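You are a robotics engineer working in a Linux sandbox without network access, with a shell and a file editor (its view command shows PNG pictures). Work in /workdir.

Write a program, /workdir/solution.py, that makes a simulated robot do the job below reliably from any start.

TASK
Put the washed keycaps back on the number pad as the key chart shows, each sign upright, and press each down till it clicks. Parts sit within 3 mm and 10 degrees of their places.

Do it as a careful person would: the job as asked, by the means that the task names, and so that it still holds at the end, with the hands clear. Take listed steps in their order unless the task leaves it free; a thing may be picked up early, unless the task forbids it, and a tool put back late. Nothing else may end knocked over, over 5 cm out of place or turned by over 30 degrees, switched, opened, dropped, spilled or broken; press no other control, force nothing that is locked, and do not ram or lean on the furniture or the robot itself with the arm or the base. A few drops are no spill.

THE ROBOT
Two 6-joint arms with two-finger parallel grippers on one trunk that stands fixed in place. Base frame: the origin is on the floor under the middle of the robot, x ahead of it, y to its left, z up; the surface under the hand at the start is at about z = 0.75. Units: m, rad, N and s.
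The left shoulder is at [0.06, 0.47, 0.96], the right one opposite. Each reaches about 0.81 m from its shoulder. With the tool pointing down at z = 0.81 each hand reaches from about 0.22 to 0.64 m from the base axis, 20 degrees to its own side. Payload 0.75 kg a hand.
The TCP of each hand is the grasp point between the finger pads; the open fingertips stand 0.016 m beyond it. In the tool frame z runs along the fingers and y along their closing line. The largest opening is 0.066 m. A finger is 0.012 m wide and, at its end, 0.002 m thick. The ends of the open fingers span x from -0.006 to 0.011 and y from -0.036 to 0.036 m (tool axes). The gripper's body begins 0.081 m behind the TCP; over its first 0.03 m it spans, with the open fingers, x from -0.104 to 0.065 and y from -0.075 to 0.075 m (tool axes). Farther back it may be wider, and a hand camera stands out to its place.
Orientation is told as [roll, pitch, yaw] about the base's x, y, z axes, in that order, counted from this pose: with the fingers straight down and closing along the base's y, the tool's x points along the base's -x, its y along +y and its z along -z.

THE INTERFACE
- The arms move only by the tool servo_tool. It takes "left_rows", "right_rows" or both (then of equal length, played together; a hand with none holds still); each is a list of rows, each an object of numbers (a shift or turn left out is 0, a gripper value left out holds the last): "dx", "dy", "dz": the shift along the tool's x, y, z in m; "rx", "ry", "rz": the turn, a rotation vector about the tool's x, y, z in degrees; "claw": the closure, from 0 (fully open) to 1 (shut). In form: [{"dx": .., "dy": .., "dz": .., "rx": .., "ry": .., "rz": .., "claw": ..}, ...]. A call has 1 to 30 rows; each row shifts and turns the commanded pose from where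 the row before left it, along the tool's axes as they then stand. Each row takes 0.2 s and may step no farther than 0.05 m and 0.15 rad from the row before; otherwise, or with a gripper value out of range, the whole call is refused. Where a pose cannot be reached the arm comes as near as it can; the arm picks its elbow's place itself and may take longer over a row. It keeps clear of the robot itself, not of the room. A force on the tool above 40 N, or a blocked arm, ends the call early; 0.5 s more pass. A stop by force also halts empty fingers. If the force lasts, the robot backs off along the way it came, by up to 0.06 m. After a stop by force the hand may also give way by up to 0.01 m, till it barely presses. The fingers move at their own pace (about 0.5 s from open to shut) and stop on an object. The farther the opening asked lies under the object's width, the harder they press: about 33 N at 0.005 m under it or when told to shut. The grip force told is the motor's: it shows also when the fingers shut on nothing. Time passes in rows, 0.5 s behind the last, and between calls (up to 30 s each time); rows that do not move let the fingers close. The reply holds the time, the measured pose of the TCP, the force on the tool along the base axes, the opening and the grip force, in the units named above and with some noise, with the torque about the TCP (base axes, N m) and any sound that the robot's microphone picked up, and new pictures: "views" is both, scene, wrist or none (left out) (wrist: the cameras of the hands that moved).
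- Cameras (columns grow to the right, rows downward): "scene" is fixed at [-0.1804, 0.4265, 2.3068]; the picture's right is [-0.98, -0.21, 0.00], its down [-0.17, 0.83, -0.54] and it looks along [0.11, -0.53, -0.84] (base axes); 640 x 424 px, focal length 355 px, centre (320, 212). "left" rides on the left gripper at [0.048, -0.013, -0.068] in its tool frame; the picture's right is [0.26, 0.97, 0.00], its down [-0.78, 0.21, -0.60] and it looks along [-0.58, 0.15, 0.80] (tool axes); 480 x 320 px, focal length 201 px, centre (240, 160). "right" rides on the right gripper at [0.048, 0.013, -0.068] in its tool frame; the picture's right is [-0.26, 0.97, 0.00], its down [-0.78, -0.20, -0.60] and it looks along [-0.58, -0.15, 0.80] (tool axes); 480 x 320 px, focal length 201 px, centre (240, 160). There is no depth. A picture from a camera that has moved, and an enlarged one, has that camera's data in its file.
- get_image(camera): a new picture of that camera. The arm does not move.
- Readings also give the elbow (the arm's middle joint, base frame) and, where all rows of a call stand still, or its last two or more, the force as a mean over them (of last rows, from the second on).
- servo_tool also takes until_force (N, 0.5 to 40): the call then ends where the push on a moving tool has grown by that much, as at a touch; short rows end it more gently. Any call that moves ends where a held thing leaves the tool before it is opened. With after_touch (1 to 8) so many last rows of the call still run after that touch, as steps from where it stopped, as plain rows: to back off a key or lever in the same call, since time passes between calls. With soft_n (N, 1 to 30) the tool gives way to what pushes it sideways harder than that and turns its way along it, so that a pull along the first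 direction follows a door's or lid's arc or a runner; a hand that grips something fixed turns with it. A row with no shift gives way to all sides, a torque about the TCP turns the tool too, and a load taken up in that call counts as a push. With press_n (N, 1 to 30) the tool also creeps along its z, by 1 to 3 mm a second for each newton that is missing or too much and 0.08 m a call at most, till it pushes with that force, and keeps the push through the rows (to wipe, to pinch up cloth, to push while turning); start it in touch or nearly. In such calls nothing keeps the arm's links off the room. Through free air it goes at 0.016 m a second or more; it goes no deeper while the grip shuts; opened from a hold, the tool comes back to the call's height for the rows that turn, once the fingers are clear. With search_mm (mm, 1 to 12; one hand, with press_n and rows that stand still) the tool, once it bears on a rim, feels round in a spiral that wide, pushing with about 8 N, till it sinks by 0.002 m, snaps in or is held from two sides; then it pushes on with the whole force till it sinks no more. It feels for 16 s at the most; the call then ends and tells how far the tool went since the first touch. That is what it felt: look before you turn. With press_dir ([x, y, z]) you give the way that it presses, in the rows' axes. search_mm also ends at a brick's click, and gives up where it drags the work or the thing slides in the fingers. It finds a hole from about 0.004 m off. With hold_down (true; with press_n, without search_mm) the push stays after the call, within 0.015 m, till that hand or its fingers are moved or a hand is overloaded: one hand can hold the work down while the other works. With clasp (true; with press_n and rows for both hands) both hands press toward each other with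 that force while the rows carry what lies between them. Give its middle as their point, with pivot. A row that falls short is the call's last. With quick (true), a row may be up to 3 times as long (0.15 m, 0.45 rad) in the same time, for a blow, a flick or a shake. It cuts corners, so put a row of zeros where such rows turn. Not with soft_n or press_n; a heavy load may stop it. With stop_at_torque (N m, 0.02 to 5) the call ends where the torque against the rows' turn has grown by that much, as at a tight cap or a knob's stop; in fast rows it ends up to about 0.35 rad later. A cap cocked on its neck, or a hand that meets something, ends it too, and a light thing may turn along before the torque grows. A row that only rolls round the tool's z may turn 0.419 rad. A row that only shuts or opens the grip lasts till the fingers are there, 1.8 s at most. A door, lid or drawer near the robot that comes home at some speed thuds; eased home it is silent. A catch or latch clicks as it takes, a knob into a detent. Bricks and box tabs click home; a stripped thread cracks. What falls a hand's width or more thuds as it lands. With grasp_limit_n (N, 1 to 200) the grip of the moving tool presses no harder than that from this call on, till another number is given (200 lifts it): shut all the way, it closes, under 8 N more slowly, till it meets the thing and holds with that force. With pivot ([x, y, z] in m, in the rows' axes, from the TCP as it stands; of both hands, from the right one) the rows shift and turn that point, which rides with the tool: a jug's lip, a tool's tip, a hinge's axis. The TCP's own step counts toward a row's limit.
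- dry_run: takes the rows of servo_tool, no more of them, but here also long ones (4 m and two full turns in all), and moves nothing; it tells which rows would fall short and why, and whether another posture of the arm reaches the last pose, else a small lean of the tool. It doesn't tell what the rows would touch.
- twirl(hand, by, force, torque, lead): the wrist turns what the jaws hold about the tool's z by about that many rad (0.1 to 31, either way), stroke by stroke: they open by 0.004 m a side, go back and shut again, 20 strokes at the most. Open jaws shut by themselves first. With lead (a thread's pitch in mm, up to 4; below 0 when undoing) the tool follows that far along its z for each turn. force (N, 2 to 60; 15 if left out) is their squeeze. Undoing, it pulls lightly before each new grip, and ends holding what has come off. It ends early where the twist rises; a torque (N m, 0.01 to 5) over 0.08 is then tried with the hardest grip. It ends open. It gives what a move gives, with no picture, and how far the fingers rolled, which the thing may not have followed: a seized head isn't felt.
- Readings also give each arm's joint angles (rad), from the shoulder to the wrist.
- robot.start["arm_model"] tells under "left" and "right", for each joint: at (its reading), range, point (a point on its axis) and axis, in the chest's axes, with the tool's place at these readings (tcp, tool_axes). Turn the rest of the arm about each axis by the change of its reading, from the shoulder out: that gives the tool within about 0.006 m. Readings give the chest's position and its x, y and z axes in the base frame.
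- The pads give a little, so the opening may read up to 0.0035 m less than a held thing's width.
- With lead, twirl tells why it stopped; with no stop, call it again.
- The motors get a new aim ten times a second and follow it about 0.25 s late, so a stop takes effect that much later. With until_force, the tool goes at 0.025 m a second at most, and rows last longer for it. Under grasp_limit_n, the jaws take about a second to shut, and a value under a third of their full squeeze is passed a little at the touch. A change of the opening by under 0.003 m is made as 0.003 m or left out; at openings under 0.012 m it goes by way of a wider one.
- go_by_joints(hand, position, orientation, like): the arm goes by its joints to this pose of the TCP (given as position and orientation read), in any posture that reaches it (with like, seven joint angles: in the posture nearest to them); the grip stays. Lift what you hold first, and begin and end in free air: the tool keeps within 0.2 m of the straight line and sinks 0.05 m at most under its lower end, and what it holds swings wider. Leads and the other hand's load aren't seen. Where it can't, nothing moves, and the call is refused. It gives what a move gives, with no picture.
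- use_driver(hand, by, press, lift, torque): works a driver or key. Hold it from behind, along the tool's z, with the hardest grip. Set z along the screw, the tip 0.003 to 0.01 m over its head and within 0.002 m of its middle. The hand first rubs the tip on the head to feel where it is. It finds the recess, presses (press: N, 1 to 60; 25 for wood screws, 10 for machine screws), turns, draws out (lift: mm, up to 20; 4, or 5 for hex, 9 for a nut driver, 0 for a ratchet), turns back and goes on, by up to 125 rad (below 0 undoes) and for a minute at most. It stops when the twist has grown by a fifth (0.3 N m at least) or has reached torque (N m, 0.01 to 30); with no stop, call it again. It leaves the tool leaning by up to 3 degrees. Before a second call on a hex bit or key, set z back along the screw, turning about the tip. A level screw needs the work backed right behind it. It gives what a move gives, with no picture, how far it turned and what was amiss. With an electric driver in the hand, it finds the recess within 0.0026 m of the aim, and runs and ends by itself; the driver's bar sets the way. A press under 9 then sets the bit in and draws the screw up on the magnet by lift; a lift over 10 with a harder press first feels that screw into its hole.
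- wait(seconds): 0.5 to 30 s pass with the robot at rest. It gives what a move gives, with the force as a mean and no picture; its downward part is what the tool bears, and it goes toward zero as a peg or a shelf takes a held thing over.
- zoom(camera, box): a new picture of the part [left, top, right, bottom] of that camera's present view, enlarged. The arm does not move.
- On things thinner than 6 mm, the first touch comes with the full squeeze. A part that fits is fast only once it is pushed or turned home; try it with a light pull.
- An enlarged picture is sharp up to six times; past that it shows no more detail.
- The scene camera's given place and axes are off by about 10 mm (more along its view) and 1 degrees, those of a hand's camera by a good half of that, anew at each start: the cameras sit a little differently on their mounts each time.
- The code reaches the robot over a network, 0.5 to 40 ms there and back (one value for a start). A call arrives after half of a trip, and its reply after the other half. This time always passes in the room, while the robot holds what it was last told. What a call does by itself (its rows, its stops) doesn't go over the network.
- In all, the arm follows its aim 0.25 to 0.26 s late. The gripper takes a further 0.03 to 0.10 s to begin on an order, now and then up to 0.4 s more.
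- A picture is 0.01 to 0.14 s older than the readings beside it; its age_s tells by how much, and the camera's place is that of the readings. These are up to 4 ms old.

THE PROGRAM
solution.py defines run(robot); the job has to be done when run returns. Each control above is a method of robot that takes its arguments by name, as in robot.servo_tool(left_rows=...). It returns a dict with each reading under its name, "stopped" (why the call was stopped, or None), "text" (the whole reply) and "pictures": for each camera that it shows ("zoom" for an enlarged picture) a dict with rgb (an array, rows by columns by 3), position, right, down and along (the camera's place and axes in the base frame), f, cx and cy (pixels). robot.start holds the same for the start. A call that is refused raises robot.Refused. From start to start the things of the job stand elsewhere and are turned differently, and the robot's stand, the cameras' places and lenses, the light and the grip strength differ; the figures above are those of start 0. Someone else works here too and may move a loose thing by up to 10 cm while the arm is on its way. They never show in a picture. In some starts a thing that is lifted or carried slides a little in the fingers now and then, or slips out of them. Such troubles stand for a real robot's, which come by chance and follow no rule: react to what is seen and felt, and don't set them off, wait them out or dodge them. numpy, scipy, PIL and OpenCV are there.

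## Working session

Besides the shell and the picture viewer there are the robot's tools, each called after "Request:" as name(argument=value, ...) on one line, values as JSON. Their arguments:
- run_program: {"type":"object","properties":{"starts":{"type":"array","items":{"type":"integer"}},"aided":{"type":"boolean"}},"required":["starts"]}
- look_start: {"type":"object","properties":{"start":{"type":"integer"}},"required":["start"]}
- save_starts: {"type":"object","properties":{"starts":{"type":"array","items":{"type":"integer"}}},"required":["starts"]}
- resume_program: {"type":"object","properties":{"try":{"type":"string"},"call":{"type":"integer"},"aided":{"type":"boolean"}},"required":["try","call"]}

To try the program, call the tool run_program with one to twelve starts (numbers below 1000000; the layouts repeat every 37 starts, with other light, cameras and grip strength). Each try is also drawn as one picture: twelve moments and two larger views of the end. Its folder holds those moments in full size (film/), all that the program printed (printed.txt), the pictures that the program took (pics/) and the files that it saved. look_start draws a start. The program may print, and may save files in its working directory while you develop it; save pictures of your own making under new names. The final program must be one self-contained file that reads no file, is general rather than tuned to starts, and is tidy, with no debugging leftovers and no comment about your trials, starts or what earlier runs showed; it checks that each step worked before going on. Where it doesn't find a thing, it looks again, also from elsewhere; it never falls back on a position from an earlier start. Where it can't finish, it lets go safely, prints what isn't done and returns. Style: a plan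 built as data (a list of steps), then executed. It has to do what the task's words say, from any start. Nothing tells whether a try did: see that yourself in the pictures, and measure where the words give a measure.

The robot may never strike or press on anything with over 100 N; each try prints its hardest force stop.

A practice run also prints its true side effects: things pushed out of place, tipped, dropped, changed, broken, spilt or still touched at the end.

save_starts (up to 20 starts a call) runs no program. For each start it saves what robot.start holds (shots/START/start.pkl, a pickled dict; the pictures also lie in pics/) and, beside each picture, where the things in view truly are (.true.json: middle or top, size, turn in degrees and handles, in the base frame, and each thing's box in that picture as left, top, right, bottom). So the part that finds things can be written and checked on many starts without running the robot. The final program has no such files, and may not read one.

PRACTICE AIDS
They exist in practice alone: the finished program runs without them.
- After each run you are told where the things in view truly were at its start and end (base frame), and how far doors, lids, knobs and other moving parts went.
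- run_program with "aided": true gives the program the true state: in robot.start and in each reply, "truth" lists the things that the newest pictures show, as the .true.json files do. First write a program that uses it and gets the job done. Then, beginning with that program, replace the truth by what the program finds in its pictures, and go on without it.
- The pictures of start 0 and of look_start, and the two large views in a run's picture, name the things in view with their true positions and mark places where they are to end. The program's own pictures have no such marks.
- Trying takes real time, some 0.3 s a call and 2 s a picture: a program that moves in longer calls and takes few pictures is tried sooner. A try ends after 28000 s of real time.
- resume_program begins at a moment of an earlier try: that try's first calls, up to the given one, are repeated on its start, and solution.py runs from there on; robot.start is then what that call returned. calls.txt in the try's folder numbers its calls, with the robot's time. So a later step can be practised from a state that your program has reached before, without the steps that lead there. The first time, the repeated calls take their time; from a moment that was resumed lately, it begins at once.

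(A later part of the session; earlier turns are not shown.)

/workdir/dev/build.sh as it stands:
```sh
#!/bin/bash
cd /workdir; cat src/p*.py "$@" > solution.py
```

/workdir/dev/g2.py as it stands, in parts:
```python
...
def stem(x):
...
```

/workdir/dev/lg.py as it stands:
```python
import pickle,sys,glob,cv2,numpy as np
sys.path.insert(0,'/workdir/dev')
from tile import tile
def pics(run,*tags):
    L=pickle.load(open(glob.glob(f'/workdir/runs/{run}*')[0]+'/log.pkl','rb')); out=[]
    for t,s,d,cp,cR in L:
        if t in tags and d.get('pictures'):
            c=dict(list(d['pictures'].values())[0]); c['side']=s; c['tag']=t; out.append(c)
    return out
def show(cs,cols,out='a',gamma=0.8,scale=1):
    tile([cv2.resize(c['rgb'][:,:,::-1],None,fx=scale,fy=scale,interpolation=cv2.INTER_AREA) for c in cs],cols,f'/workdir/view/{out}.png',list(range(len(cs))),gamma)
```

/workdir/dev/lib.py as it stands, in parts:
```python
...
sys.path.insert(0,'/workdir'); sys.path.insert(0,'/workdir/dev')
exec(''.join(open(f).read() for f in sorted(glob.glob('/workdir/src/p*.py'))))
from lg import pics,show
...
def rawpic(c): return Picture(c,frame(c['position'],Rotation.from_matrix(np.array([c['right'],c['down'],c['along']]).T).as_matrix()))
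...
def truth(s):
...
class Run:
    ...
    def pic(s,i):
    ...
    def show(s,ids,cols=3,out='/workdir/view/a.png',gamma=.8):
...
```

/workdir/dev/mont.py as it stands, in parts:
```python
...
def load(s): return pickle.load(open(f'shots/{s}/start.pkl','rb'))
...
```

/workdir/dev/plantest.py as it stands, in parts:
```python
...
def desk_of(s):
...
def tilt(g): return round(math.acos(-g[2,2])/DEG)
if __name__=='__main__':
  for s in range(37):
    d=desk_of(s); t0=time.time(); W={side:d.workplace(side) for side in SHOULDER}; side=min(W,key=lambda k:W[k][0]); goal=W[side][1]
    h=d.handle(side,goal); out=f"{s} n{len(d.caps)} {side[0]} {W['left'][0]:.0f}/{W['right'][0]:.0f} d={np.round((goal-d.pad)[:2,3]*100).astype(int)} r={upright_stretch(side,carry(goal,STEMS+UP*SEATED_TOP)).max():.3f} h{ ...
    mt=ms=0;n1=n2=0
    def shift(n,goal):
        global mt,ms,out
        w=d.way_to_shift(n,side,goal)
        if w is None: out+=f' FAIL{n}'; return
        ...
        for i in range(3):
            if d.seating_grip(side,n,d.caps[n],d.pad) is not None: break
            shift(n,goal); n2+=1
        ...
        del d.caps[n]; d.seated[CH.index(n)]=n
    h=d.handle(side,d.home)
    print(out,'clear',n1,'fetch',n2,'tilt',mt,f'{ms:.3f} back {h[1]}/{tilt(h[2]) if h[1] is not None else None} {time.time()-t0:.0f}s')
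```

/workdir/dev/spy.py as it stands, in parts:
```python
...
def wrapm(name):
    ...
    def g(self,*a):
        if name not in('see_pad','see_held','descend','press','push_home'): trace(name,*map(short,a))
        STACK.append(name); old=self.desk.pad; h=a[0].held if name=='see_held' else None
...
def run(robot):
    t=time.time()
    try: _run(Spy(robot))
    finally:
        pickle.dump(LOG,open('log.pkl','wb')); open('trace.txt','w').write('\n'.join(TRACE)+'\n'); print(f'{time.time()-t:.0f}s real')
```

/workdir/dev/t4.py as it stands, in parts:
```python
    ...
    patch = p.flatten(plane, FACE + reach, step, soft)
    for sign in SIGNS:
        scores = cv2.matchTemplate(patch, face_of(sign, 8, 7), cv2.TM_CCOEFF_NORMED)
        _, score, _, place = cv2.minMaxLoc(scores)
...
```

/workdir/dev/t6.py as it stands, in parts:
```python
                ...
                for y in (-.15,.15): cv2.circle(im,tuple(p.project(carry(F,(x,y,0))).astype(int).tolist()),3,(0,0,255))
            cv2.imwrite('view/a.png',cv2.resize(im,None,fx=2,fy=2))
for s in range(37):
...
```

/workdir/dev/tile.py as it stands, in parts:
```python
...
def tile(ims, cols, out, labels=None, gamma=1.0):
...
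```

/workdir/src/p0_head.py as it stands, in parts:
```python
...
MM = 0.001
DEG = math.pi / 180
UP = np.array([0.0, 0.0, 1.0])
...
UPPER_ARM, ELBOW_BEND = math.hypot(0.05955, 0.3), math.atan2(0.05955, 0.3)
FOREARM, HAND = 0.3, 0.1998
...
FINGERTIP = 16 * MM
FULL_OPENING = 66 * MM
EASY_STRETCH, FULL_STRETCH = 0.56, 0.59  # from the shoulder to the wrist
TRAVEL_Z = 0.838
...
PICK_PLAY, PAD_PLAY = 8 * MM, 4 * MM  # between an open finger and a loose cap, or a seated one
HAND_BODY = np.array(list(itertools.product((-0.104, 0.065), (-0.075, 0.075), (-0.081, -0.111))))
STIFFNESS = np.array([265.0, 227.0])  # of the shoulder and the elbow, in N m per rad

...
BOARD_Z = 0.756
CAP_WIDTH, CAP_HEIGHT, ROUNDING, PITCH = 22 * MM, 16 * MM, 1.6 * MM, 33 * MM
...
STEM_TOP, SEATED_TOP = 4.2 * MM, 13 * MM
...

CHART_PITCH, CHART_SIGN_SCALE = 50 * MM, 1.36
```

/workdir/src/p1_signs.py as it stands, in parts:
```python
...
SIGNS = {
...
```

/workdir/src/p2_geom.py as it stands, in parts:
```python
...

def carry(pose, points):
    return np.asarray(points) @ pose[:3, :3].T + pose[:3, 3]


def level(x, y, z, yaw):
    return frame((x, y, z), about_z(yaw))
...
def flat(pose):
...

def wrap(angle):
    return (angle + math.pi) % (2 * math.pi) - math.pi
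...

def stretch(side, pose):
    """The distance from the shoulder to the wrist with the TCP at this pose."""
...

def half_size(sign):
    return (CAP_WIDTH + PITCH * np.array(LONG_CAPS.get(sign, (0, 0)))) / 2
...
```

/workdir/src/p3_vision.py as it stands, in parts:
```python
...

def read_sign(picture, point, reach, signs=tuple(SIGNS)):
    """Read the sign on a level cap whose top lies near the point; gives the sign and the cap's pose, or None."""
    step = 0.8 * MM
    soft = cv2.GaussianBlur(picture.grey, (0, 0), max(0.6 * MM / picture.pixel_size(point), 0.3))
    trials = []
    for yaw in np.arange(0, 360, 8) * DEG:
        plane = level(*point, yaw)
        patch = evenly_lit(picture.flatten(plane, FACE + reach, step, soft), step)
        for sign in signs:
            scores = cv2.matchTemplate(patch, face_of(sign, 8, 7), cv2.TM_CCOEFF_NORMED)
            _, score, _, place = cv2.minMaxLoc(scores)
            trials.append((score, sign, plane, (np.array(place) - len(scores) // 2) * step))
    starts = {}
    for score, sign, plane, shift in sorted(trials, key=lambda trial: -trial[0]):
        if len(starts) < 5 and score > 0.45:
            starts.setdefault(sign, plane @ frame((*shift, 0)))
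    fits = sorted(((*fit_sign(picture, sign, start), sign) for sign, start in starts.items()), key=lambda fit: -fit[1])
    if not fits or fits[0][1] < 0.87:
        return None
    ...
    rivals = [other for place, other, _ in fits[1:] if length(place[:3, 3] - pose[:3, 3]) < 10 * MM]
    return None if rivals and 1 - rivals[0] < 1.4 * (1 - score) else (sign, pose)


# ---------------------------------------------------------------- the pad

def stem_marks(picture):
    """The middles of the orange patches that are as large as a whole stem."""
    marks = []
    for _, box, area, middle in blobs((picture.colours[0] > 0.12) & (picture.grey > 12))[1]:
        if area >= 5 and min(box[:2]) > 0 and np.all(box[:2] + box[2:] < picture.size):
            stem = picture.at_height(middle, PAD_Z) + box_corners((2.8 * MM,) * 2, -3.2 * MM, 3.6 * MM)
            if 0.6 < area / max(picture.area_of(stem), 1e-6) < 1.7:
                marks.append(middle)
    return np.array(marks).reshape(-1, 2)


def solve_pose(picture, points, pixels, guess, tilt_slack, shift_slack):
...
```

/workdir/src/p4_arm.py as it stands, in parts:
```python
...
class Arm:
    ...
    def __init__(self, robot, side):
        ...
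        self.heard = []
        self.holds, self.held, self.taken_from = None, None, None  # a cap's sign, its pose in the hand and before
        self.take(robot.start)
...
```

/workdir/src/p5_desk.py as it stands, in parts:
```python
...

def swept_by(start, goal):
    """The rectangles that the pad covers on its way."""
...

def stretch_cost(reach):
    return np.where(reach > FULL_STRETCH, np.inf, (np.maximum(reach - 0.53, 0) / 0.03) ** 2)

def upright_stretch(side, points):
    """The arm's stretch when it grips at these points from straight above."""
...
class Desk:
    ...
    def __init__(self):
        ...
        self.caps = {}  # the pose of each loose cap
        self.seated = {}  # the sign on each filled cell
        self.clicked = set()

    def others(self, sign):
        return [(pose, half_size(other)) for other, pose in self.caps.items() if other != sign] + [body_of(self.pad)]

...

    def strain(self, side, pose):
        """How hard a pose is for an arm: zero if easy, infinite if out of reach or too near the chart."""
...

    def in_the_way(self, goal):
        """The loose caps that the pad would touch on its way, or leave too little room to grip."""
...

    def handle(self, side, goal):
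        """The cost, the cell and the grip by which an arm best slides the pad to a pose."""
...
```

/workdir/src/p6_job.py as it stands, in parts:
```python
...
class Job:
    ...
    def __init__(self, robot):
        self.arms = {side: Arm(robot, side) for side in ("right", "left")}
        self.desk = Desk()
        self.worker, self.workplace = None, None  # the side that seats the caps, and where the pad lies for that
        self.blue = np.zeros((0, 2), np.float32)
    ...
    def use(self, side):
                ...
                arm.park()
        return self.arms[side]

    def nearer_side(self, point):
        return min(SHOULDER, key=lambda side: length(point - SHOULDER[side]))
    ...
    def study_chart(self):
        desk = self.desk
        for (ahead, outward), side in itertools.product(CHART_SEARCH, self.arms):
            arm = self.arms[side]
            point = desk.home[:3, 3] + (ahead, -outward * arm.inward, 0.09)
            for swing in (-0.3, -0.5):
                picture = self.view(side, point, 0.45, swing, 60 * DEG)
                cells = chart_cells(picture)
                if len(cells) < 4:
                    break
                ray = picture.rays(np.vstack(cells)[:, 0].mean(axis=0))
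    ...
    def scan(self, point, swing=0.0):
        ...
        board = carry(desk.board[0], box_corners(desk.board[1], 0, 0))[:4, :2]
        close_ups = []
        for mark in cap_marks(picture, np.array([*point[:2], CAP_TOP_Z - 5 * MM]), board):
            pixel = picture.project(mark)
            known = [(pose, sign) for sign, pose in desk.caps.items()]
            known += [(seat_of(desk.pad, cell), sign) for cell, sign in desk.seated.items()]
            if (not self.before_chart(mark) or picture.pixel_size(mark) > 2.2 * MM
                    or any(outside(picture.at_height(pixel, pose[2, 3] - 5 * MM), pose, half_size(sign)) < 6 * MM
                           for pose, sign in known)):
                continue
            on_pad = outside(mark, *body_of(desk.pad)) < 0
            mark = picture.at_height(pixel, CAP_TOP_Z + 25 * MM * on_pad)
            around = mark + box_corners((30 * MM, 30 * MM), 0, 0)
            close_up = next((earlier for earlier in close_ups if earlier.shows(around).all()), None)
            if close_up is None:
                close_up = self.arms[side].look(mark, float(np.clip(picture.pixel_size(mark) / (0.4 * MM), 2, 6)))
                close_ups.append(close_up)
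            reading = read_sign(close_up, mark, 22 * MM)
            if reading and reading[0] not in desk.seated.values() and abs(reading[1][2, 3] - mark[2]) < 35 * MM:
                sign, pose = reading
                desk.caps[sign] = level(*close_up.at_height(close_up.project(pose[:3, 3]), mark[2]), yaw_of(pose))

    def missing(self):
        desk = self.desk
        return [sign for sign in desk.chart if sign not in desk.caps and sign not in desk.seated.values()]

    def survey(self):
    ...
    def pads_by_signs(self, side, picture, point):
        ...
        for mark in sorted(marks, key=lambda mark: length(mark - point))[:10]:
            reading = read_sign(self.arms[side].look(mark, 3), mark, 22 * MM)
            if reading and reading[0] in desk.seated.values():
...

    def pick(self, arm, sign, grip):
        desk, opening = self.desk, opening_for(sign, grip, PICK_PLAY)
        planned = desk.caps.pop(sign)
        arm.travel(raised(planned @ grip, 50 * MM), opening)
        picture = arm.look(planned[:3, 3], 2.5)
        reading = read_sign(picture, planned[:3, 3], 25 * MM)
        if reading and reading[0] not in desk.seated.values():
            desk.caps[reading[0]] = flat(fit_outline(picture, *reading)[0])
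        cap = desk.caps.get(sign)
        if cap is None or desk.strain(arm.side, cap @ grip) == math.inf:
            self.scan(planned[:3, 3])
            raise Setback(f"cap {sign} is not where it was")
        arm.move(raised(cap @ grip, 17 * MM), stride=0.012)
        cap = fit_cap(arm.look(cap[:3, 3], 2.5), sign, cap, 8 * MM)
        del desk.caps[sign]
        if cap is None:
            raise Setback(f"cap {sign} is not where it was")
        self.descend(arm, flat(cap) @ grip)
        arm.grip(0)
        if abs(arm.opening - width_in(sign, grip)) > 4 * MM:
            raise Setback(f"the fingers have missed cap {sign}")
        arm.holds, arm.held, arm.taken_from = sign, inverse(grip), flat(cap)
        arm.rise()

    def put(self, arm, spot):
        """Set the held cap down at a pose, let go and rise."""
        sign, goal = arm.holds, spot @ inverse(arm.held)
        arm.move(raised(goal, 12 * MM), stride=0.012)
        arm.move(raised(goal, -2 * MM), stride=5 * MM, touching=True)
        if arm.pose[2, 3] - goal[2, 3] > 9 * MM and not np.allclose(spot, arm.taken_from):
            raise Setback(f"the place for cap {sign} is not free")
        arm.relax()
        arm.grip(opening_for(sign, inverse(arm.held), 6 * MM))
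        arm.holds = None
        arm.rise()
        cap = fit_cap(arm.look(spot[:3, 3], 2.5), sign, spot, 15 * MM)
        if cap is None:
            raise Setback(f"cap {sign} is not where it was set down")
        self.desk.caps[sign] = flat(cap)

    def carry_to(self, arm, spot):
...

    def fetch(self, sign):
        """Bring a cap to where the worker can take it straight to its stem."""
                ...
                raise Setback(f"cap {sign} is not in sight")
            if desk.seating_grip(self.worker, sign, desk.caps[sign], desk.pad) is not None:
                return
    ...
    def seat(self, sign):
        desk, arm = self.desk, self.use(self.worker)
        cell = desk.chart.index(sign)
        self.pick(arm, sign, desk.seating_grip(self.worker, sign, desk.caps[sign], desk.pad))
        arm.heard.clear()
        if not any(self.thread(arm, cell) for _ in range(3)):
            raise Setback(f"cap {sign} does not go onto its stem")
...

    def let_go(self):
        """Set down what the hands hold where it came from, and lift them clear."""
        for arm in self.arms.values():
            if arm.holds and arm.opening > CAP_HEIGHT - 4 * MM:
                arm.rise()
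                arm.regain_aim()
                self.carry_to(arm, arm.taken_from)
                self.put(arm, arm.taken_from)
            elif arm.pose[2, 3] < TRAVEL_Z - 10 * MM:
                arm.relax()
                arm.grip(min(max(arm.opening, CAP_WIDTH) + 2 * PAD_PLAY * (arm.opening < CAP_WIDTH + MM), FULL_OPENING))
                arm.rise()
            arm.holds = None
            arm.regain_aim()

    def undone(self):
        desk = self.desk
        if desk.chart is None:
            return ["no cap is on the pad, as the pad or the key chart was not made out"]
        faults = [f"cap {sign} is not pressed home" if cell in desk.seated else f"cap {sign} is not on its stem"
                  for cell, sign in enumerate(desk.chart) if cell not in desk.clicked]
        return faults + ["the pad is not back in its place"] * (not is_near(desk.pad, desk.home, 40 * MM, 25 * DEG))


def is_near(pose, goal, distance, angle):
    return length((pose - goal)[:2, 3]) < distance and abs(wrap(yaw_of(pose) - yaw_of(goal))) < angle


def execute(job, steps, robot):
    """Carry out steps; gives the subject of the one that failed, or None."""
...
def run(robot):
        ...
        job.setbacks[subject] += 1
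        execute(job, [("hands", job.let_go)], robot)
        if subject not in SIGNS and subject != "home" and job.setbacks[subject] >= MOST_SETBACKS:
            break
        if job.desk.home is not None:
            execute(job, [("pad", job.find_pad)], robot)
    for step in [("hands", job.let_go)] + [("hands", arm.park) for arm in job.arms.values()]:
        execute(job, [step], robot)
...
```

```bash
cd /workdir; cat > dev/ed.py <<'E'
def sub(f,a,b,n=1):
    f='/workdir/src/'+{'0':'p0_head','2':'p2_geom','3':'p3_vision','4':'p4_arm','5':'p5_desk','6':'p6_job'}[f]+'.py' if len(f)==1 else f
    s=open(f).read(); assert s.count(a)>=1 and (n==0 or s.count(a)==1),(f,s.count(a),a); open(f,'w').write(s.replace(a,b))
def between(f,a,b,new):
    f='/workdir/src/'+{'0':'p0_head','2':'p2_geom','3':'p3_vision','4':'p4_arm','5':'p5_desk','6':'p6_job'}[f]+'.py' if len(f)==1 else f
    s=open(f).read(); i=s.index(a); j=s.index(b,i) if b else len(s); open(f,'w').write(s[:i]+new+s[j:])
E
python3 - <<'E'
import sys; sys.path.insert(0,'dev')
from ed import *
sub('0','''HAND_BODY = np.array(list(itertools.product((-0.104, 0.065), (-0.075, 0.075), (-0.081, -0.111))))
''','''HAND_CORNERS = MM * np.array([*itertools.product((-104, 65), (-75, 75), (-81, -111)),
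                              *itertools.product((-26, 26), (-59, 59), [-45]),
                              *itertools.product((-6, 11), (-36, 36), [16])])
STAND_EDGE, STAND_TOP, COLUMN_RADIUS = 0.177, 0.85, 0.11  # the slab and the columns that carry the arms
''')
sub('0','''CHART_PITCH, CHART_SIGN_SCALE = 50 * MM, 1.36''','''CHART_PITCH, CHART_SIGN_SCALE = 50 * MM, 1.36
CHART_EDGES = (-0.31, 0.13)  # of the sheet, from the middle of its keys''')
between('2','def stretch(side, pose):','def half_size','''def wrist_of(side, pose):
    """The wrist as seen from the shoulder with the TCP at this pose, or at each pose of a stack."""
    return pose[..., :3, 3] - HAND * pose[..., :3, 2] - SHOULDER[side]


def stretch(side, pose):
    return np.linalg.norm(wrist_of(side, pose), axis=-1)


def joints_for(side, pose):
    """The elbow-up joint angles for a pose of the TCP; the arm points at a pose that is out of reach."""
    x, y, z = wrist_of(side, pose).T
    span = np.clip(stretch(side, pose), 0.05, UPPER_ARM + FOREARM - 1e-6)
    waist, slope = np.arctan2(y, x), np.arctan2(np.hypot(x, y), z)
    upper = slope - np.arccos((UPPER_ARM ** 2 + span ** 2 - FOREARM ** 2) / (2 * UPPER_ARM * span))
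    lower = slope + np.arccos((FOREARM ** 2 + span ** 2 - UPPER_ARM ** 2) / (2 * FOREARM * span))
    hand = Rotation.from_euler("yz", np.transpose([lower, waist])).inv().as_matrix() @ pose[..., :3, :3]
    return np.array([waist, upper - ELBOW_BEND, lower - upper + ELBOW_BEND, np.arctan2(hand[..., 1, 2], hand[..., 0, 2]),
                     np.arccos(np.clip(hand[..., 2, 2], -1, 1)), np.arctan2(hand[..., 2, 1], -hand[..., 2, 0])])


''')
sub('2','''def carry(pose, points):
    return np.asarray(points) @ pose[:3, :3].T + pose[:3, 3]
''','''def carry(pose, points):
    """Points of a pose's frame in the outer frame; a stack of poses gives a stack of such points."""
    moved = np.asarray(points) @ np.swapaxes(pose[..., :3, :3], -1, -2)
    return moved + (pose[:3, 3] if pose.ndim == 2 else pose[:, None, :3, 3])
''')
between('5','def stretch_cost','def upright_stretch','''def between(start, goal, share):
    spin = wrap(yaw_of(goal) - yaw_of(start))
    return level(*(start[:3, 3] + share * (goal[:3, 3] - start[:3, 3])), yaw_of(start) + share * spin)


def swept_by(start, goal):
    """The rectangles that the pad covers on its way."""
    return [body_of(between(start, goal, share)) for share in np.linspace(0, 1, 9)]


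def excess(value, unit):
    return (np.maximum(value, 0) / unit) ** 2


def stack_of(spots, yaw):
    poses = np.tile(level(0, 0, 0, yaw), (len(spots), 1, 1))
    poses[:, :3, 3] = spots
    return poses


''')
between('5','def swept_by','def between','')
sub('5','''        self.clicked = set()
''','''        self.clicked = set()
        self.failed = collections.Counter()  # how often each grip has not worked on a cap
''')
between('5','    def strain','    def in_the_way','''    def strain(self, side, pose, margin=0.0):
        """How hard a pose is for an arm: zero if easy, infinite if out of reach or too near the stand or the chart."""
        hand = carry(pose, HAND_CORNERS)
        x, y, z = np.moveaxis(hand, -1, 0)
        stand = np.minimum(np.where(z < STAND_TOP, x - STAND_EDGE, 1),
                           np.hypot(x - SHOULDER[side][0], y - SHOULDER[side][1]) - COLUMN_RADIUS)
        along, _, before = np.moveaxis(carry(inverse(self.chart_face), hand), -1, 0)
        beside = np.maximum(CHART_EDGES[0] - along.max(axis=-1), along.min(axis=-1) - CHART_EDGES[1])
        room = np.minimum(stand.min(axis=-1), np.maximum(before.min(axis=-1), beside) - 8 * MM) - margin
        reach, roll = stretch(side, pose) + margin, np.abs(joints_for(side, pose)[5])
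        return np.where((reach > FULL_STRETCH) | (room < 7 * MM) | (roll > 2.85 - 15 * margin), np.inf,
                        excess(reach - 0.53, 0.03) + excess(25 * MM - room, 10 * MM) + 0.05 * roll)

    def grip_cost(self, side, sign, cap, grip):
        half = opening_for(sign, grip, PICK_PLAY) / 2
        fingers = [(x * MM, hand * (half + y * MM), FINGERTIP - z * MM)
                   for x in (-6, 2, 10) for hand in (-1, 1) for y in (0, 4) for z in (0, 10)]
        room = room_at(carry(cap @ grip, fingers), self.others(sign)).min()
        cramped = math.inf if room < MM else excess(10 * MM - room, 3 * MM)
        return (self.strain(side, cap @ grip) + cramped + 3 * (width_in(sign, grip) > 30 * MM)
                + 4 * self.failed[side, sign, grip.tobytes()])

    def seating_grips(self, side, sign, pad):
        """The upright grips that suit a cap, each with the strain of holding it so on its stem."""
        seat = flat(seat_of(pad, self.chart.index(sign)))
        return [(self.strain(side, seat @ grip), grip) for _, grip in GRIPS[:4] if width_in(sign, grip) < 30 * MM]

    def seating_grip(self, side, sign):
        """The grip with which an arm can bring a cap straight to its stem, or None."""
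        cap = self.caps[sign]
        cost, grip = min(((cost + self.grip_cost(side, sign, cap, grip), grip)
                          for cost, grip in self.seating_grips(side, sign, self.pad)), key=lambda way: way[0])
        return grip if cost < 10 and stretch(side, cap @ grip) < EASY_STRETCH + 15 * MM else None

    def spots(self):
        """Places all over the board, at the height of a cap's top."""
        pose, half = self.board
        x, y = np.meshgrid(*[np.arange(-size, size, 10 * MM) for size in half])
        return carry(pose, np.column_stack([x.ravel(), y.ravel(), np.full(x.size, CAP_HEIGHT)]))

    def way_to_shift(self, sign, worker, goal):
        """The arm, grip and new pose that get a cap off the pad's way to its goal and into the worker's reach.

        Where there is no room for that, any pose off that way will do. Gives None if there is none.
        """
        cap, spots = self.caps[sign], self.spots()
        ways = sorted(((lean + self.grip_cost(side, sign, cap, grip), side, grip)
                       for side in SHOULDER for lean, grip in GRIPS), key=lambda way: way[0])
        blocks = self.others(sign) + swept_by(self.pad, goal)
        spots = spots[room_at(spots, blocks) > CAP_WIDTH]
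        choices = []
        for yaw in np.arange(0, 360, 30) * DEG:
            places = stack_of(spots, yaw)
            outlines = carry(places, outline_of(half_size(sign)))
            room, rim = room_at(outlines, blocks).min(axis=1), -outside(outlines, *self.board).max(axis=1)
            onward = np.min([cost + 2 * self.strain(worker, places @ grip, 12 * MM)
                             for cost, grip in self.seating_grips(worker, sign, goal)], axis=0)
            fitness = (np.where((room < 22 * MM) | (rim < 3 * MM), np.inf, 0) + excess(36 * MM - room, 7 * MM)
                       + excess(15 * MM - rim, 8 * MM) + np.minimum(onward, 20 * (1 + upright_stretch(worker, spots)))
                       + 2 * np.linalg.norm(spots - cap[:3, 3], axis=1) + 0.1 * abs(wrap(yaw - yaw_of(cap))))
            for cost, side, grip in ways[:12]:
                costs = cost + fitness + self.strain(side, places @ grip, 5 * MM)
                choices.append((costs.min(), side, grip, places[costs.argmin()]))
        cost, *way = min(choices, key=lambda choice: choice[0])
        return way if cost < math.inf else None

''')
between('5','    def handle',None,'''    def handle(self, goal):
        """The cost, the arm, the cell and the grip with which the pad is best slid to a pose."""
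        choices = []
        for side, (lean, grip) in itertools.product(SHOULDER, GRIPS[:24]):
            costs = sum(self.strain(side, np.array([flat(self.top_of(pad, cell)) for cell in range(len(CELLS))]) @ grip)
                        for pad in (self.pad, between(self.pad, goal, 0.5), goal))
            for cell, cost in enumerate(costs):
                wide = cell in self.seated and width_in(self.seated[cell], grip) > 30 * MM
                choices.append((cost + 2 * lean + 2 * wide + length(STEMS[cell] - PAD_MIDDLE) / (40 * MM), side, cell, grip))
        return min(choices, key=lambda choice: choice[0])

    def workplace(self, side):
        """The cost and the pose of the best place for the pad where one arm reaches all its stems."""
        spots, choices = self.spots(), []
        helper = next(other for other in SHOULDER if other != side)
        shared = spots[(upright_stretch(side, spots) < 0.55) & (upright_stretch(helper, spots) < 0.62)
                       & (outside(spots, *self.board) < -20 * MM) & (spots[:, 0] > STAND_EDGE + 80 * MM)]
        for x, y in itertools.product(np.arange(-20, 11) * 0.01, np.arange(-30, 31) * 0.01):
            goal = frame((x, y, 0)) @ flat(self.pad)
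            seats = carry(goal, STEMS + UP * SEATED_TOP)
            reach, nearest = upright_stretch(side, seats).max(), seats[:, 0].min() - STAND_EDGE
            overhang = outside(carry(body_of(goal)[0], outline_of(PAD_HALF)), *self.board).max()
            if 0.5 < reach < EASY_STRETCH + 10 * MM and overhang < 5 * MM and nearest > 80 * MM:
                no_handover = not np.any(outside(shared, *body_of(goal)) > 50 * MM)
                choices.append((2 * excess(reach - 0.53, 0.03) + 15 * math.hypot(x, y) + len(self.in_the_way(goal))
                                + excess(overhang + 10 * MM, 10 * MM) + excess(100 * MM - nearest, 12 * MM)
                                + 20 * no_handover, goal))
        cost, goal = min(choices, key=lambda choice: choice[0], default=(math.inf, self.pad))
        return cost + self.handle(goal)[0], goal
''')
sub('3','def read_sign(picture, point, reach, signs=tuple(SIGNS)):','def read_sign(picture, point, reach, least=0.88):')
sub('3','        for sign in signs:\n            scores','        for sign in SIGNS:\n            scores')
sub('3','fits[0][1] < 0.87','fits[0][1] < least')
s=open('dev/plantest.py').read()
s=s.replace("d.handle(side,goal)","d.handle(goal)[1:]").replace("d.handle(side,d.home)","d.handle(d.home)[1:]").replace("d.seating_grip(side,n,d.caps[n],d.pad)","d.seating_grip(side,n)").replace("h{h[1]}","h{h[0][0]}{h[1]}").replace("back {h[1]}","back {h[0][0]}{h[1]}").replace("for s in range(37):","for s in (map(int,sys.argv[1:]) if sys.argv[1:] else range(37)):")
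open('dev/plantest.py','w').write(s)
E
export OMP_NUM_THREADS=1 OPENBLAS_NUM_THREADS=1; (python3 dev/plantest.py $(seq 0 18) > /tmp/a.txt 2>&1 & python3 dev/plantest.py $(seq 19 36) > /tmp/b.txt 2>&1; wait); cat /tmp/a.txt /tmp/b.txt
```

```text
0 n17 r 20/8 d=[-10 -12] r=0.559 hr14/10 clear 1 fetch 9 tilt 31 0.561 back r14/10 10s
1 n16 r 20/8 d=[-10 -16] r=0.536 hr14/10 clear 3 fetch 9 tilt 37 0.558 back r14/10 11s
2 n17 r 11/7 d=[-10 -12] r=0.555 hr14/10 clear 1 fetch 9 tilt 18 0.532 back r14/10 10s
3 n17 l 7/22 d=[-10  13] r=0.536 hl10/10 clear 3 fetch 9 tilt 31 0.554 back l10/10 12s
4 n16 r 11/7 d=[ -9 -11] r=0.561 hr3/10 clear 1 fetch 9 tilt 18 0.529 back r3/10 10s
5 n17 r 11/8 d=[-10 -12] r=0.555 hr14/10 clear 2 fetch 9 tilt 18 0.532 back r14/10 11s
6 n17 r 21/8 d=[-10 -16] r=0.536 hr14/10 clear 3 fetch 10 tilt 37 0.558 back r14/10 12s
7 n17 r 16/10 d=[-10 -20] r=0.542 hr14/18 clear 3 fetch 11 tilt 25 0.550 back r14/18 12s
8 n16 l 4/8 d=[-5  5] r=0.551 hl7/0 clear 1 fetch 7 tilt 0 0.485 back l7/0 8s
9 n17 r 14/5 d=[-10 -10] r=0.534 hr11/10 clear 1 fetch 9 tilt 25 0.550 back r11/10 10s
10 n17 r 18/4 d=[-9 -6] r=0.535 hr8/0 clear 1 fetch 9 tilt 31 0.556 back r8/0 10s
11 n17 r 7/4 d=[ -4 -11] r=0.534 hr8/10 clear 1 fetch 10 tilt 31 0.516 back r8/10 11s
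12 n16 l 4/9 d=[-10   5] r=0.551 hl7/10 clear 0 fetch 8 tilt 0 0.511 back l7/10 9s
13 n17 l 11/16 d=[-10  18] r=0.536 hl15/10 clear 5 fetch 9 tilt 18 0.548 back l15/10 11s
14 n17 r 11/8 d=[ -9 -12] r=0.555 hr13/10 clear 2 fetch 9 tilt 18 0.534 back r8/18 10s
15 n16 r 10/7 d=[-10 -12] r=0.555 hr14/10 clear 1 fetch 9 tilt 18 0.532 back r14/10 9s
16 n16 l 7/12 d=[-10  12] r=0.534 hl10/10 clear 3 fetch 8 tilt 10 0.533 back l10/10 12s
17 n17 r 11/3 d=[-7 -8] r=0.533 hr8/0 FAILDEL FAILDEL FAILDEL STUCKDEL clear 1 fetch 12 tilt 18 0.536 back r8/0 14s
18 n17 r 12/3 d=[-7 -8] r=0.533 hr8/0 clear 1 fetch 11 tilt 18 0.536 back r8/0 12s
19 n17 l 7/21 d=[-10  13] r=0.536 hl10/10 clear 3 fetch 8 tilt 31 0.564 back l10/10 10s
20 n16 r 12/8 d=[ -9 -16] r=0.535 hr3/10 clear 3 fetch 9 tilt 18 0.532 back r3/10 11s
21 n16 r 6/6 d=[-10  -9] r=0.543 hr11/10 clear 2 fetch 8 tilt 10 0.522 back r11/10 10s
22 n17 l 2/10 d=[-8  4] r=0.534 hl7/0 clear 0 fetch 8 tilt 18 0.533 back l7/0 9s
23 n16 r 11/3 d=[-8 -4] r=0.549 hr8/0 clear 0 fetch 9 tilt 10 0.542 back r8/0 10s
24 n17 l 9/23 d=[-10  13] r=0.549 hl2/10 clear 4 fetch 9 tilt 25 0.549 back l2/10 12s
25 n17 l 11/16 d=[-8 19] r=0.535 hl9/10 clear 5 fetch 10 tilt 18 0.543 back l9/10 14s
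26 n17 r 11/8 d=[-10 -12] r=0.555 hr14/10 clear 2 fetch 9 tilt 18 0.532 back r14/10 10s
27 n17 r 10/8 d=[-10 -12] r=0.555 hr14/10 clear 2 fetch 9 tilt 18 0.532 back r14/10 11s
28 n17 r 14/5 d=[-10 -10] r=0.534 hr11/10 clear 1 fetch 10 tilt 43 0.557 back r11/10 11s
29 n17 l 11/15 d=[-10  18] r=0.536 hl15/10 clear 5 fetch 9 tilt 25 0.548 back l15/10 12s
30 n17 r 18/3 d=[-10  -4] r=0.541 hr8/0 clear 0 fetch 9 tilt 31 0.556 back r8/0 10s
31 n17 l 7/10 d=[-10  12] r=0.534 hl10/10 FAIL8 FAIL8 FAIL8 STUCK8 clear 3 fetch 10 tilt 10 0.543 back l10/10 12s
32 n17 l 2/10 d=[-9  4] r=0.531 hl7/0 clear 0 fetch 8 tilt 18 0.544 back l7/0 8s
33 n17 r 11/8 d=[-10 -11] r=0.562 hr14/10 clear 1 fetch 10 tilt 18 0.534 back r14/10 11s
34 n17 l 5/7 d=[-10   5] r=0.551 hl7/10 clear 1 fetch 8 tilt 0 0.524 back l7/10 10s
35 n17 l 11/17 d=[-10  18] r=0.536 hl15/10 clear 5 fetch 9 tilt 18 0.548 back l15/10 14s
36 n16 r 14/11 d=[-10 -19] r=0.539 hr14/10 clear 3 fetch 10 tilt 25 0.543 back r14/10 12s
```

```bash
cd /workdir; python3 - <<'E'
import sys; sys.path.insert(0,'dev')
from ed import *
sub('0','''HAND_CORNERS = MM * np.array([*itertools.product((-104, 65), (-75, 75), (-81, -111)),
                              *itertools.product((-26, 26), (-59, 59), [-45]),
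                              *itertools.product((-6, 11), (-36, 36), [16])])''','''HAND_CORNERS = MM * np.array([*itertools.product((-104, 65), (-35, 35), (-81, -111)),
                              *itertools.product((-35, 35), (-75, 75), (-81, -111)),
                              *itertools.product((-26, 26), (-59, 59), [-45]),
                              *itertools.product((-6, 11), (-36, 36), [16])])''')
E
cat > dev/t8.py <<'E'
from plantest import *
for s,n in((17,'DEL'),(31,'8')):
    d=desk_of(s); c=d.caps[n]; print(s,c[:3,3],yaw_of(c)/DEG,d.pad[:3,3])
    for side in SHOULDER:
        print(side,[ (tilt(g),i%4,round(float(d.grip_cost(side,n,c,g)),1)) for i,(l,g) in enumerate(GRIPS) if d.grip_cost(side,n,c,g)<np.inf])
E
cd dev; python3 t8.py
```

```text
17 [ 0.232 -0.405  0.772] -32.0 [ 0.437  -0.06    0.7768]
left []
right [(18, 2, 2.8), (25, 2, 1.2)]
31 [0.632 0.315 0.772] 29.999999999999996 [0.487  0.04   0.7768]
left []
right []
```

```bash
cd /workdir; python3 - <<'E'
import sys; sys.path.insert(0,'dev')
from ed import *
sub('0','(-6, 11), (-36, 36), [16]','(-6, 11), (-24, 24), [16]')
import cv2
from tile import tile
ims=[cv2.imread(f'shots/31/pics/000_{c}.png') for c in ('scene','left','right')]
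tile(ims,2,'view/a.png',None,.8)
E
cd dev; python3 t8.py
```

```text
17 [ 0.232 -0.405  0.772] -32.0 [ 0.437  -0.06    0.7768]
left []
right [(18, 2, 2.8), (25, 2, 1.2)]
31 [0.632 0.315 0.772] 29.999999999999996 [0.487  0.04   0.7768]
left []
right []
```

View /workdir/view/a.png

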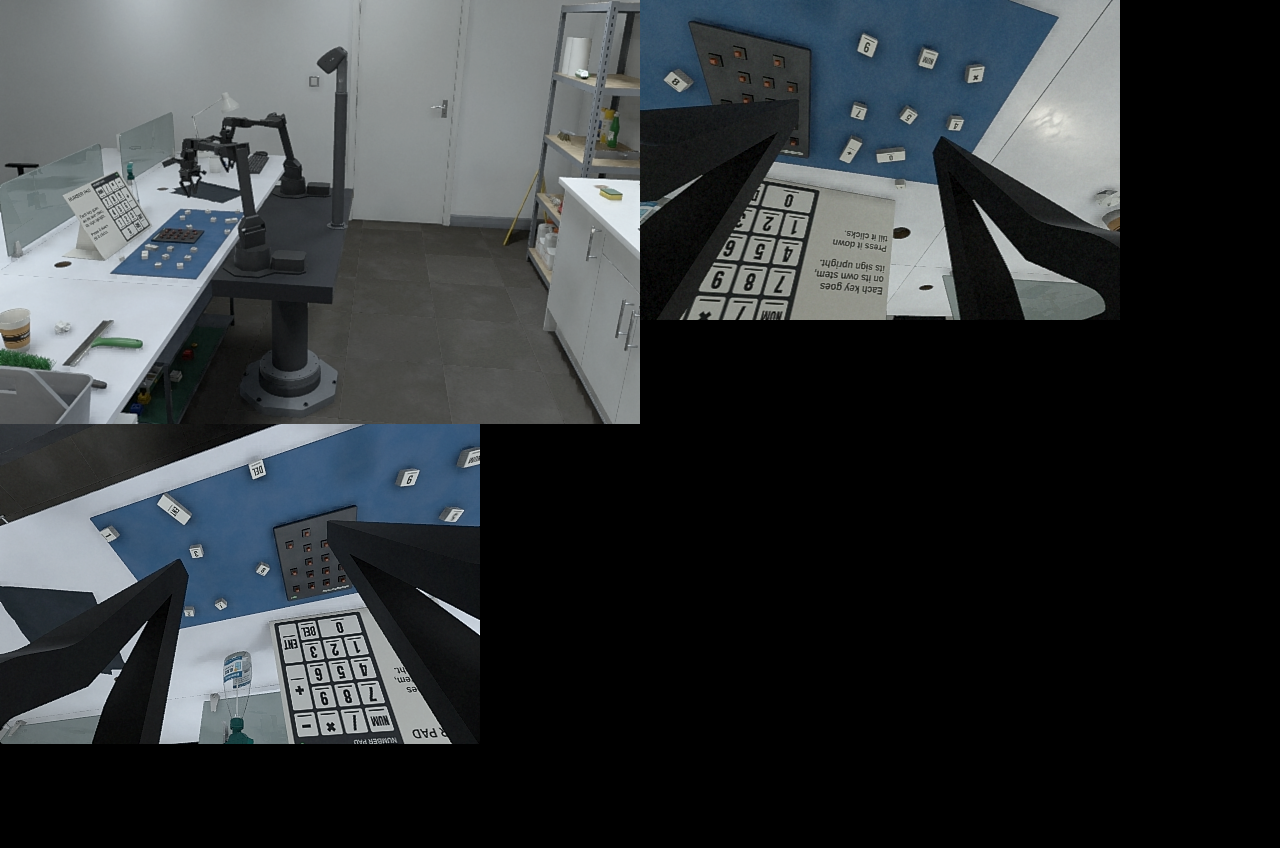

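```bash
cd /workdir; cat > dev/t8.py <<'E'
from plantest import *
print([t for t in truth(31) if t['centre'][0]>.6])
st=pickle.load(open('/workdir/shots/31/start.pkl','rb'))
for c in('right','left'):
    r=read_chart(rawpic(st['pictures'][c])); print(r and r[1])
d=desk_of(31); c=d.caps['8']; print(d.chart_face)
for i,(l,g) in enumerate(GRIPS):
    P=c@g; h=carry(inverse(d.chart_face),carry(P,HAND_CORNERS))
    print(tilt(g),i%4,round(float(stretch('left',P)),3),round(joints_for('left',P)[5],2),h[:,2].min().round(3),h[:,0].max().round(3))
E
cd dev; python3 t8.py
```

```text
[{'name': 'keycap', 'centre': [0.632, 0.315, 0.762], 'size': [0.022, 0.022, 0.016], 'yaw': 30.0, 'tilt': 18, 'foot_top_z': [0.75, 0.774]}]
[[-0.0227  0.555  -0.8315  0.7199]
 [-0.9997 -0.0125  0.0189  0.0335]
 [ 0.0001  0.8317  0.5552  0.871 ]
 [ 0.      0.      0.      1.    ]]
None
[[ 0.1045  0.5341 -0.8384  0.757 ]
 [-0.9945  0.0561 -0.0881  0.    ]
 [ 0.      0.843   0.537   0.867 ]
 [ 0.      0.      0.      1.    ]]
0 0 0.593 -0.79 -0.018 -0.244
0 1 0.593 -2.36 -0.001 -0.253
0 2 0.593 2.35 0.005 -0.244
0 3 0.593 0.78 0.0 -0.217
10 0 0.568 -0.89 0.004 -0.235
10 1 0.619 -2.39 -0.006 -0.234
10 2 0.619 2.38 -0.007 -0.25
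10 3 0.567 0.88 0.002 -0.233
18 0 0.549 -1.02 0.009 -0.229
18 1 0.641 -2.4 -0.013 -0.221
18 2 0.641 2.4 -0.021 -0.256
18 3 0.548 1.01 0.002 -0.248
25 0 0.533 -1.18 0.01 -0.224
25 1 0.659 -2.41 -0.021 -0.211
25 2 0.659 2.4 -0.033 -0.261
25 3 0.533 1.17 0.002 -0.262
31 0 0.522 -1.35 0.01 -0.22
31 1 0.674 -2.4 -0.027 -0.203
31 2 0.674 2.4 -0.043 -0.265
31 3 0.521 1.34 0.003 -0.274
37 0 0.511 -1.54 0.01 -0.216
37 1 0.689 -2.4 -0.034 -0.197
37 2 0.689 2.39 -0.053 -0.269
37 3 0.511 1.53 0.002 -0.287
43 0 0.503 -1.74 0.011 -0.213
43 1 0.703 -2.38 -0.041 -0.192
43 2 0.703 2.38 -0.065 -0.273
43 3 0.502 1.74 0.002 -0.301
```

```bash
cd /workdir; python3 - <<'E'
import sys; sys.path.insert(0,'dev')
from ed import *
sub('5',"np.maximum(before.min(axis=-1), beside) - 8 * MM) - margin","np.maximum(before.min(axis=-1), beside)) - margin")
sub('5',"(room < 7 * MM)","(room < -3 * MM)")
sub('5',"excess(25 * MM - room, 10 * MM)","excess(30 * MM - room, 11 * MM)")
from lib import *
for s in range(37):
    o=[(t['name'],t['centre'],t['yaw'],t.get('tilt')) for t in truth(s) if t.get('tilt',0)>1 or ('keycap' in t['name'] and abs(t['centre'][2]-.764)>.0011)]
    if o: print(s,o)
E
```

```text
5 [('long keycap', [0.276, -0.188, 0.762], 171.0, 16)]
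9 [('keycap', [0.277, -0.369, 0.762], -1.0, 22)]
17 [('keycap', [0.232, -0.405, 0.763], -32.0, 24)]
18 [('long keycap', [0.232, -0.293, 0.763], -157.0, 16)]
19 [('keycap', [0.331, -0.251, 0.763], 93.0, 29)]
28 [('keycap', [0.632, 0.243, 0.762], 9.0, 21)]
30 [('keycap', [0.28, -0.395, 0.762], -73.0, 21)]
31 [('keycap', [0.632, 0.315, 0.762], 30.0, 18)]
35 [('long keycap', [0.333, -0.192, 0.764], -67.0, 12)]
```

```bash
cd /workdir
python3 - <<'E'
import sys; sys.path.insert(0,'dev')
from ed import *
between('3','def read_sign','    step = 0.8','''def read_sign(picture, plane, reach, least=0.88, tilt_slack=2 * DEG):
    """Read the sign on a cap whose top lies in the plane, near its origin; gives the sign and the cap's pose, or None."""
''')
sub('3','0.6 * MM / picture.pixel_size(point)','0.6 * MM / picture.pixel_size(plane[:3, 3])')
sub('3','''        plane = level(*point, yaw)
        patch = evenly_lit(picture.flatten(plane, FACE''','''        turned = plane @ level(0, 0, 0, yaw)
        patch = evenly_lit(picture.flatten(turned, FACE''')
sub('3','''trials.append((score, sign, plane, (np''','''trials.append((score, sign, turned, (np''')
sub('3','''    for score, sign, plane, shift in sorted(''','''    for score, sign, turned, shift in sorted(''')
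sub('3','''starts.setdefault(sign, plane @ frame((*shift, 0)))
    fits = sorted(((*fit_sign(picture, sign, start), sign) for sign, start in starts.items()), key=lambda fit: -fit[1])''','''starts.setdefault(sign, turned @ frame((*shift, 0)))
    fits = sorted(((*fit_sign(picture, sign, start, tilt_slack), sign) for sign, start in starts.items()),
                  key=lambda fit: -fit[1])''')
sub('3','''else (sign, pose)

''','''else (sign, pose)


def read_cap(picture, point, reach):
    """Read a cap near a point in a close view, also one that has tipped over an edge."""
    for lean in [np.zeros(3)] + [about_z(way * DEG)[0] * 24 * DEG for way in range(0, 360, 60)]:
        reading = read_sign(picture, frame(point, turn(lean)), reach, tilt_slack=6 * DEG)
        if reading:
            return reading[0], settled(fit_outline(picture, *reading, 6 * DEG)[0])
    return None


def settled(cap):
    return cap if is_tipped(cap) else flat(cap)

''')
sub('2','''def wrap(angle):''','''def is_tipped(pose):
    return abs(pose[2, 2]) < math.cos(9 * DEG)


def wrap(angle):''')
# desk
sub('5','''        self.seated = {}  #''','''        self.strays = []  # where something else lies on the board
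        self.seated = {}  #''')
sub('5','''        return [(pose, half_size(other)) for other, pose in self.caps.items() if other != sign] + [body_of(self.pad)]''',
'''        return ([(flat(pose), half_size(other)) for other, pose in self.caps.items() if other != sign]
                + [(frame(point), np.full(2, 15 * MM)) for point in self.strays] + [body_of(self.pad)])''')
sub('5','''        cap = self.caps[sign]
        cost, grip = min(((cost + self.grip_cost(side, sign, cap, grip), grip)
                          for cost, grip in self.seating_grips(side, sign, self.pad)), key=lambda way: way[0])
        return grip if cost < 10 and stretch(side, cap @ grip) < EASY_STRETCH + 15 * MM else None''',
'''        cost, grip = min(((cost + self.grip_cost(side, sign, grip), grip)
                          for cost, grip in self.seating_grips(side, sign, self.pad)), key=lambda way: way[0])
        easy = stretch(side, self.caps[sign] @ grip) < EASY_STRETCH + 15 * MM and not is_tipped(self.caps[sign])
        return grip if easy and cost < 10 else None''')
sub('5','''    def grip_cost(self, side, sign, cap, grip):
        half = opening_for(sign, grip, PICK_PLAY) / 2''','''    def grip_cost(self, side, sign, grip):
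        cap, half = flat(self.caps[sign]), opening_for(sign, grip, PICK_PLAY) / 2''')
between('5','    def way_to_shift','        blocks = self','''    def ways_to_grip(self, sign):
        """The best ways to take a loose cap, each as its cost, the arm and the grip."""
        return sorted(((lean + self.grip_cost(side, sign, grip), side, grip)
                       for side in SHOULDER for lean, grip in GRIPS), key=lambda way: way[0])[:12]

    def way_to_put(self, sign, cap, ways, worker, goal):
        """The arm, grip and new pose that get a cap off the pad's way to its goal and into the worker's reach.

        Where there is no room for that, any pose off that way will do. Gives None if there is none.
        """
        spots = self.spots()
''')
sub('5','in ways[:12]:','in ways:')
sub('4','''self.holds, self.held, self.taken_from = None, None, None  # a cap's sign, its pose in the hand and before''',
'''self.holds, self.hold, self.held = None, None, None  # a cap's sign, the grip on it and its pose in the hand''')
# job
between('6','        close_ups = []\n','    def missing','''        close_ups = []
        for mark in cap_marks(picture, np.array([*point[:2], CAP_TOP_Z - 5 * MM]), board):
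            pixel = picture.project(mark)
            known = [(pose, sign) for sign, pose in desk.caps.items()]
            known += [(seat_of(desk.pad, cell), sign) for cell, sign in desk.seated.items()]
            if (not self.before_chart(mark) or picture.pixel_size(mark) > 2.2 * MM
                    or any(outside(picture.at_height(pixel, pose[2, 3] - 5 * MM), pose, half_size(sign)) < 6 * MM
                           for pose, sign in known)):
                continue
            on_pad = outside(mark, *body_of(desk.pad)) < 0
            mark = picture.at_height(pixel, CAP_TOP_Z + 25 * MM * on_pad)
            inland = outside(mark, *desk.board) < -25 * MM
            seen_in, reading = picture, inland and read_sign(picture, frame(mark), 22 * MM, 0.94)
            if not reading:
                around = mark + box_corners((30 * MM, 30 * MM), 0, 0)
                seen_in = next((earlier for earlier in close_ups if earlier.shows(around).all()), None)
                if seen_in is None:
                    seen_in = self.arms[side].look(mark, float(np.clip(picture.pixel_size(mark) / (0.4 * MM), 2, 6)))
                    close_ups.append(seen_in)
                reading = read_cap(seen_in, mark, 22 * MM)
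            if reading and reading[0] not in desk.seated.values() and abs(reading[1][2, 3] - mark[2]) < 35 * MM:
                sign, pose = reading
                desk.caps[sign] = settled(frame(seen_in.at_height(seen_in.project(pose[:3, 3]), mark[2]), pose[:3, :3]))

''')
sub('6','read_sign(self.arms[side].look(mark, 3), mark, 22 * MM)','read_sign(self.arms[side].look(mark, 3), frame(mark), 22 * MM)')
between('6','    def pick(','    def fetch','''    def pick(self, arm, sign, grip):
        desk, opening = self.desk, opening_for(sign, grip, PICK_PLAY)
        desk.failed[arm.side, sign, grip.tobytes()] += 1
        arm.travel(raised(flat(desk.caps[sign]) @ grip, 50 * MM), opening)
        point = desk.caps.pop(sign)[:3, 3]
        reading = read_cap(arm.look(point, 2.5), point, 25 * MM)
        if reading and reading[0] not in desk.seated.values():
            desk.caps[reading[0]] = reading[1]
        if sign not in desk.caps or desk.grip_cost(arm.side, sign, grip) == math.inf:
            raise Setback(f"cap {sign} is not where it was")
        arm.move(raised(flat(desk.caps[sign]) @ grip, 17 * MM), stride=0.012)
        cap = fit_cap(arm.look(desk.caps[sign][:3, 3], 2.5), sign, desk.caps.pop(sign), 8 * MM)
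        if cap is None:
            raise Setback(f"cap {sign} is not where it was")
        self.descend(arm, flat(cap) @ grip)
        arm.grip(0)
        if abs(arm.opening - width_in(sign, grip)) > 4 * MM:
            raise Setback(f"the fingers have missed cap {sign}")
        arm.holds, arm.hold, arm.held = sign, grip, inverse(grip)
        arm.rise()
        desk.failed[arm.side, sign, grip.tobytes()] -= 1

    def put(self, arm, spot):
        """Set the held cap down at a pose, let go and rise."""
        sign, goal = arm.holds, spot @ arm.hold
        corners = carry(goal @ arm.held, box_corners(half_size(sign), -CAP_HEIGHT, 0))
        goal = frame((*(spot[:3, 3] - corners.mean(axis=0))[:2], BOARD_Z - corners[:, 2].min())) @ goal
        arm.move(raised(goal, 12 * MM), stride=0.012)
        arm.move(raised(goal, -2 * MM), stride=5 * MM, touching=True)
        if arm.pose[2, 3] - goal[2, 3] > 10 * MM:
            self.desk.strays.append(spot[:3, 3])
            raise Setback(f"the place for cap {sign} is not free")
        arm.relax()
        arm.grip(opening_for(sign, arm.hold, 6 * MM))
        arm.holds = None
        arm.rise()
        cap = fit_cap(arm.look(spot[:3, 3], 2.5), sign, spot, 15 * MM)
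        if cap is None:
            raise Setback(f"cap {sign} is not where it was set down")
        self.desk.caps[sign] = flat(cap)

    def carry_to(self, arm, spot):
        goal = spot @ arm.hold
        arm.travel(raised(goal, TRAVEL_Z - goal[2, 3]))

    def shift(self, sign):
        """Move a cap off the pad's way and toward the arm that seats it."""
        desk = self.desk
        way = desk.way_to_put(sign, desk.caps[sign], desk.ways_to_grip(sign), self.worker, self.workplace)
        if way is None:
            raise Setback(f"cap {sign} cannot be reached")
        side, grip, spot = way
        arm = self.use(side)
        self.pick(arm, sign, grip)
        self.carry_to(arm, spot)
        self.see_held(arm)
        self.put(arm, spot)

''')
sub('6','desk.seating_grip(self.worker, sign, desk.caps[sign], desk.pad)','desk.seating_grip(self.worker, sign)',0)
sub('6','''        desk, arm = self.desk, self.use(self.worker)
        _, cell, grip = desk.handle(self.worker, goal)
        if cell is None:
            raise Setback("the number pad cannot be reached")
''','''        desk = self.desk
        cost, side, cell, grip = desk.handle(goal)
        if cost == math.inf:
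            if is_near(desk.pad, goal, 50 * MM, 30 * DEG):
                raise Setback("the number pad cannot be reached")
            self.slide(between(desk.pad, goal, 0.5))
            return self.slide(goal)
        arm = self.use(side)
''')
between('6','    def let_go','    def undone','''    def let_go(self):
        """Set down what the hands hold on a free place, and lift them clear."""
        for arm in self.arms.values():
            if arm.holds and arm.opening > CAP_HEIGHT - 4 * MM:
                arm.rise()
                arm.regain_aim()
                way = self.desk.way_to_put(arm.holds, arm.pose @ arm.held, [(0, arm.side, arm.hold)],
                                           self.worker, self.workplace)
                if way is None:
                    raise Setback(f"there is no free place for cap {arm.holds}")
                self.carry_to(arm, way[2])
                self.put(arm, way[2])
            elif arm.pose[2, 3] < TRAVEL_Z - 10 * MM:
                arm.relax()
                arm.grip(min(max(arm.opening, CAP_WIDTH) + 2 * PAD_PLAY * (arm.opening < CAP_WIDTH + MM), FULL_OPENING))
                arm.rise()
            arm.holds = None
            arm.regain_aim()

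    def recovery(self):
        """The steps after a setback: free the hands, and look again at the pad and at where it happened."""
        steps = [self.let_go] * 3
        if self.desk.home is not None:
            steps += [self.find_pad]
        if self.workplace is not None:
            steps += [functools.partial(self.scan, np.array([*self.busy.pose[:2, 3], CAP_TOP_Z]))]
        return [("recovery", step) for step in steps]

''')
sub('6','''        return self.arms[side]

    def nearer''','''        self.busy = self.arms[side]
        return self.busy

    def nearer''')
sub('6','''        self.desk = Desk()
''','''        self.busy = self.arms["right"]  # the arm that has moved last
        self.desk = Desk()
''')
between('6','        execute(job, [("hands", job.let_go)], robot)\n','    for step in [("hands"','''        if subject not in SIGNS and subject != "home" and job.setbacks[subject] >= MOST_SETBACKS:
            break
        for step in job.recovery():
            execute(job, [step], robot)
''')
s=open('dev/plantest.py').read()
s=s.replace("d.way_to_shift(n,side,goal)","d.way_to_put(n,d.caps[n],d.ways_to_grip(n),side,goal)")
open('dev/plantest.py','w').write(s)
s=open('dev/spy.py').read()
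s=s.replace("; print(f'{time.time()-t:.0f}s real')","").replace("    t=time.time()\n","").replace("if name not in('see_pad','see_held','descend','press','push_home')","if name not in('see_pad','see_held','descend','push_home','let_go') and not(name=='press' and a[0] in self.desk.clicked)")
open('dev/spy.py','w').write(s)
E
cd dev; python3 plantest.py 17 31 11; cd ..; dev/build.sh dev/spy.py
```

```text
17 n17 r 11/3 d=[-7 -8] r=0.533 hr8/0 clear 1 fetch 10 tilt 25 0.536 back r8/0 12s
31 n17 l 7/10 d=[-10  12] r=0.534 hl10/10 clear 3 fetch 8 tilt 18 0.549 back l10/10 11s
11 n17 r 7/4 d=[ -4 -11] r=0.534 hr8/10 clear 1 fetch 10 tilt 31 0.516 back r8/10 11s
```

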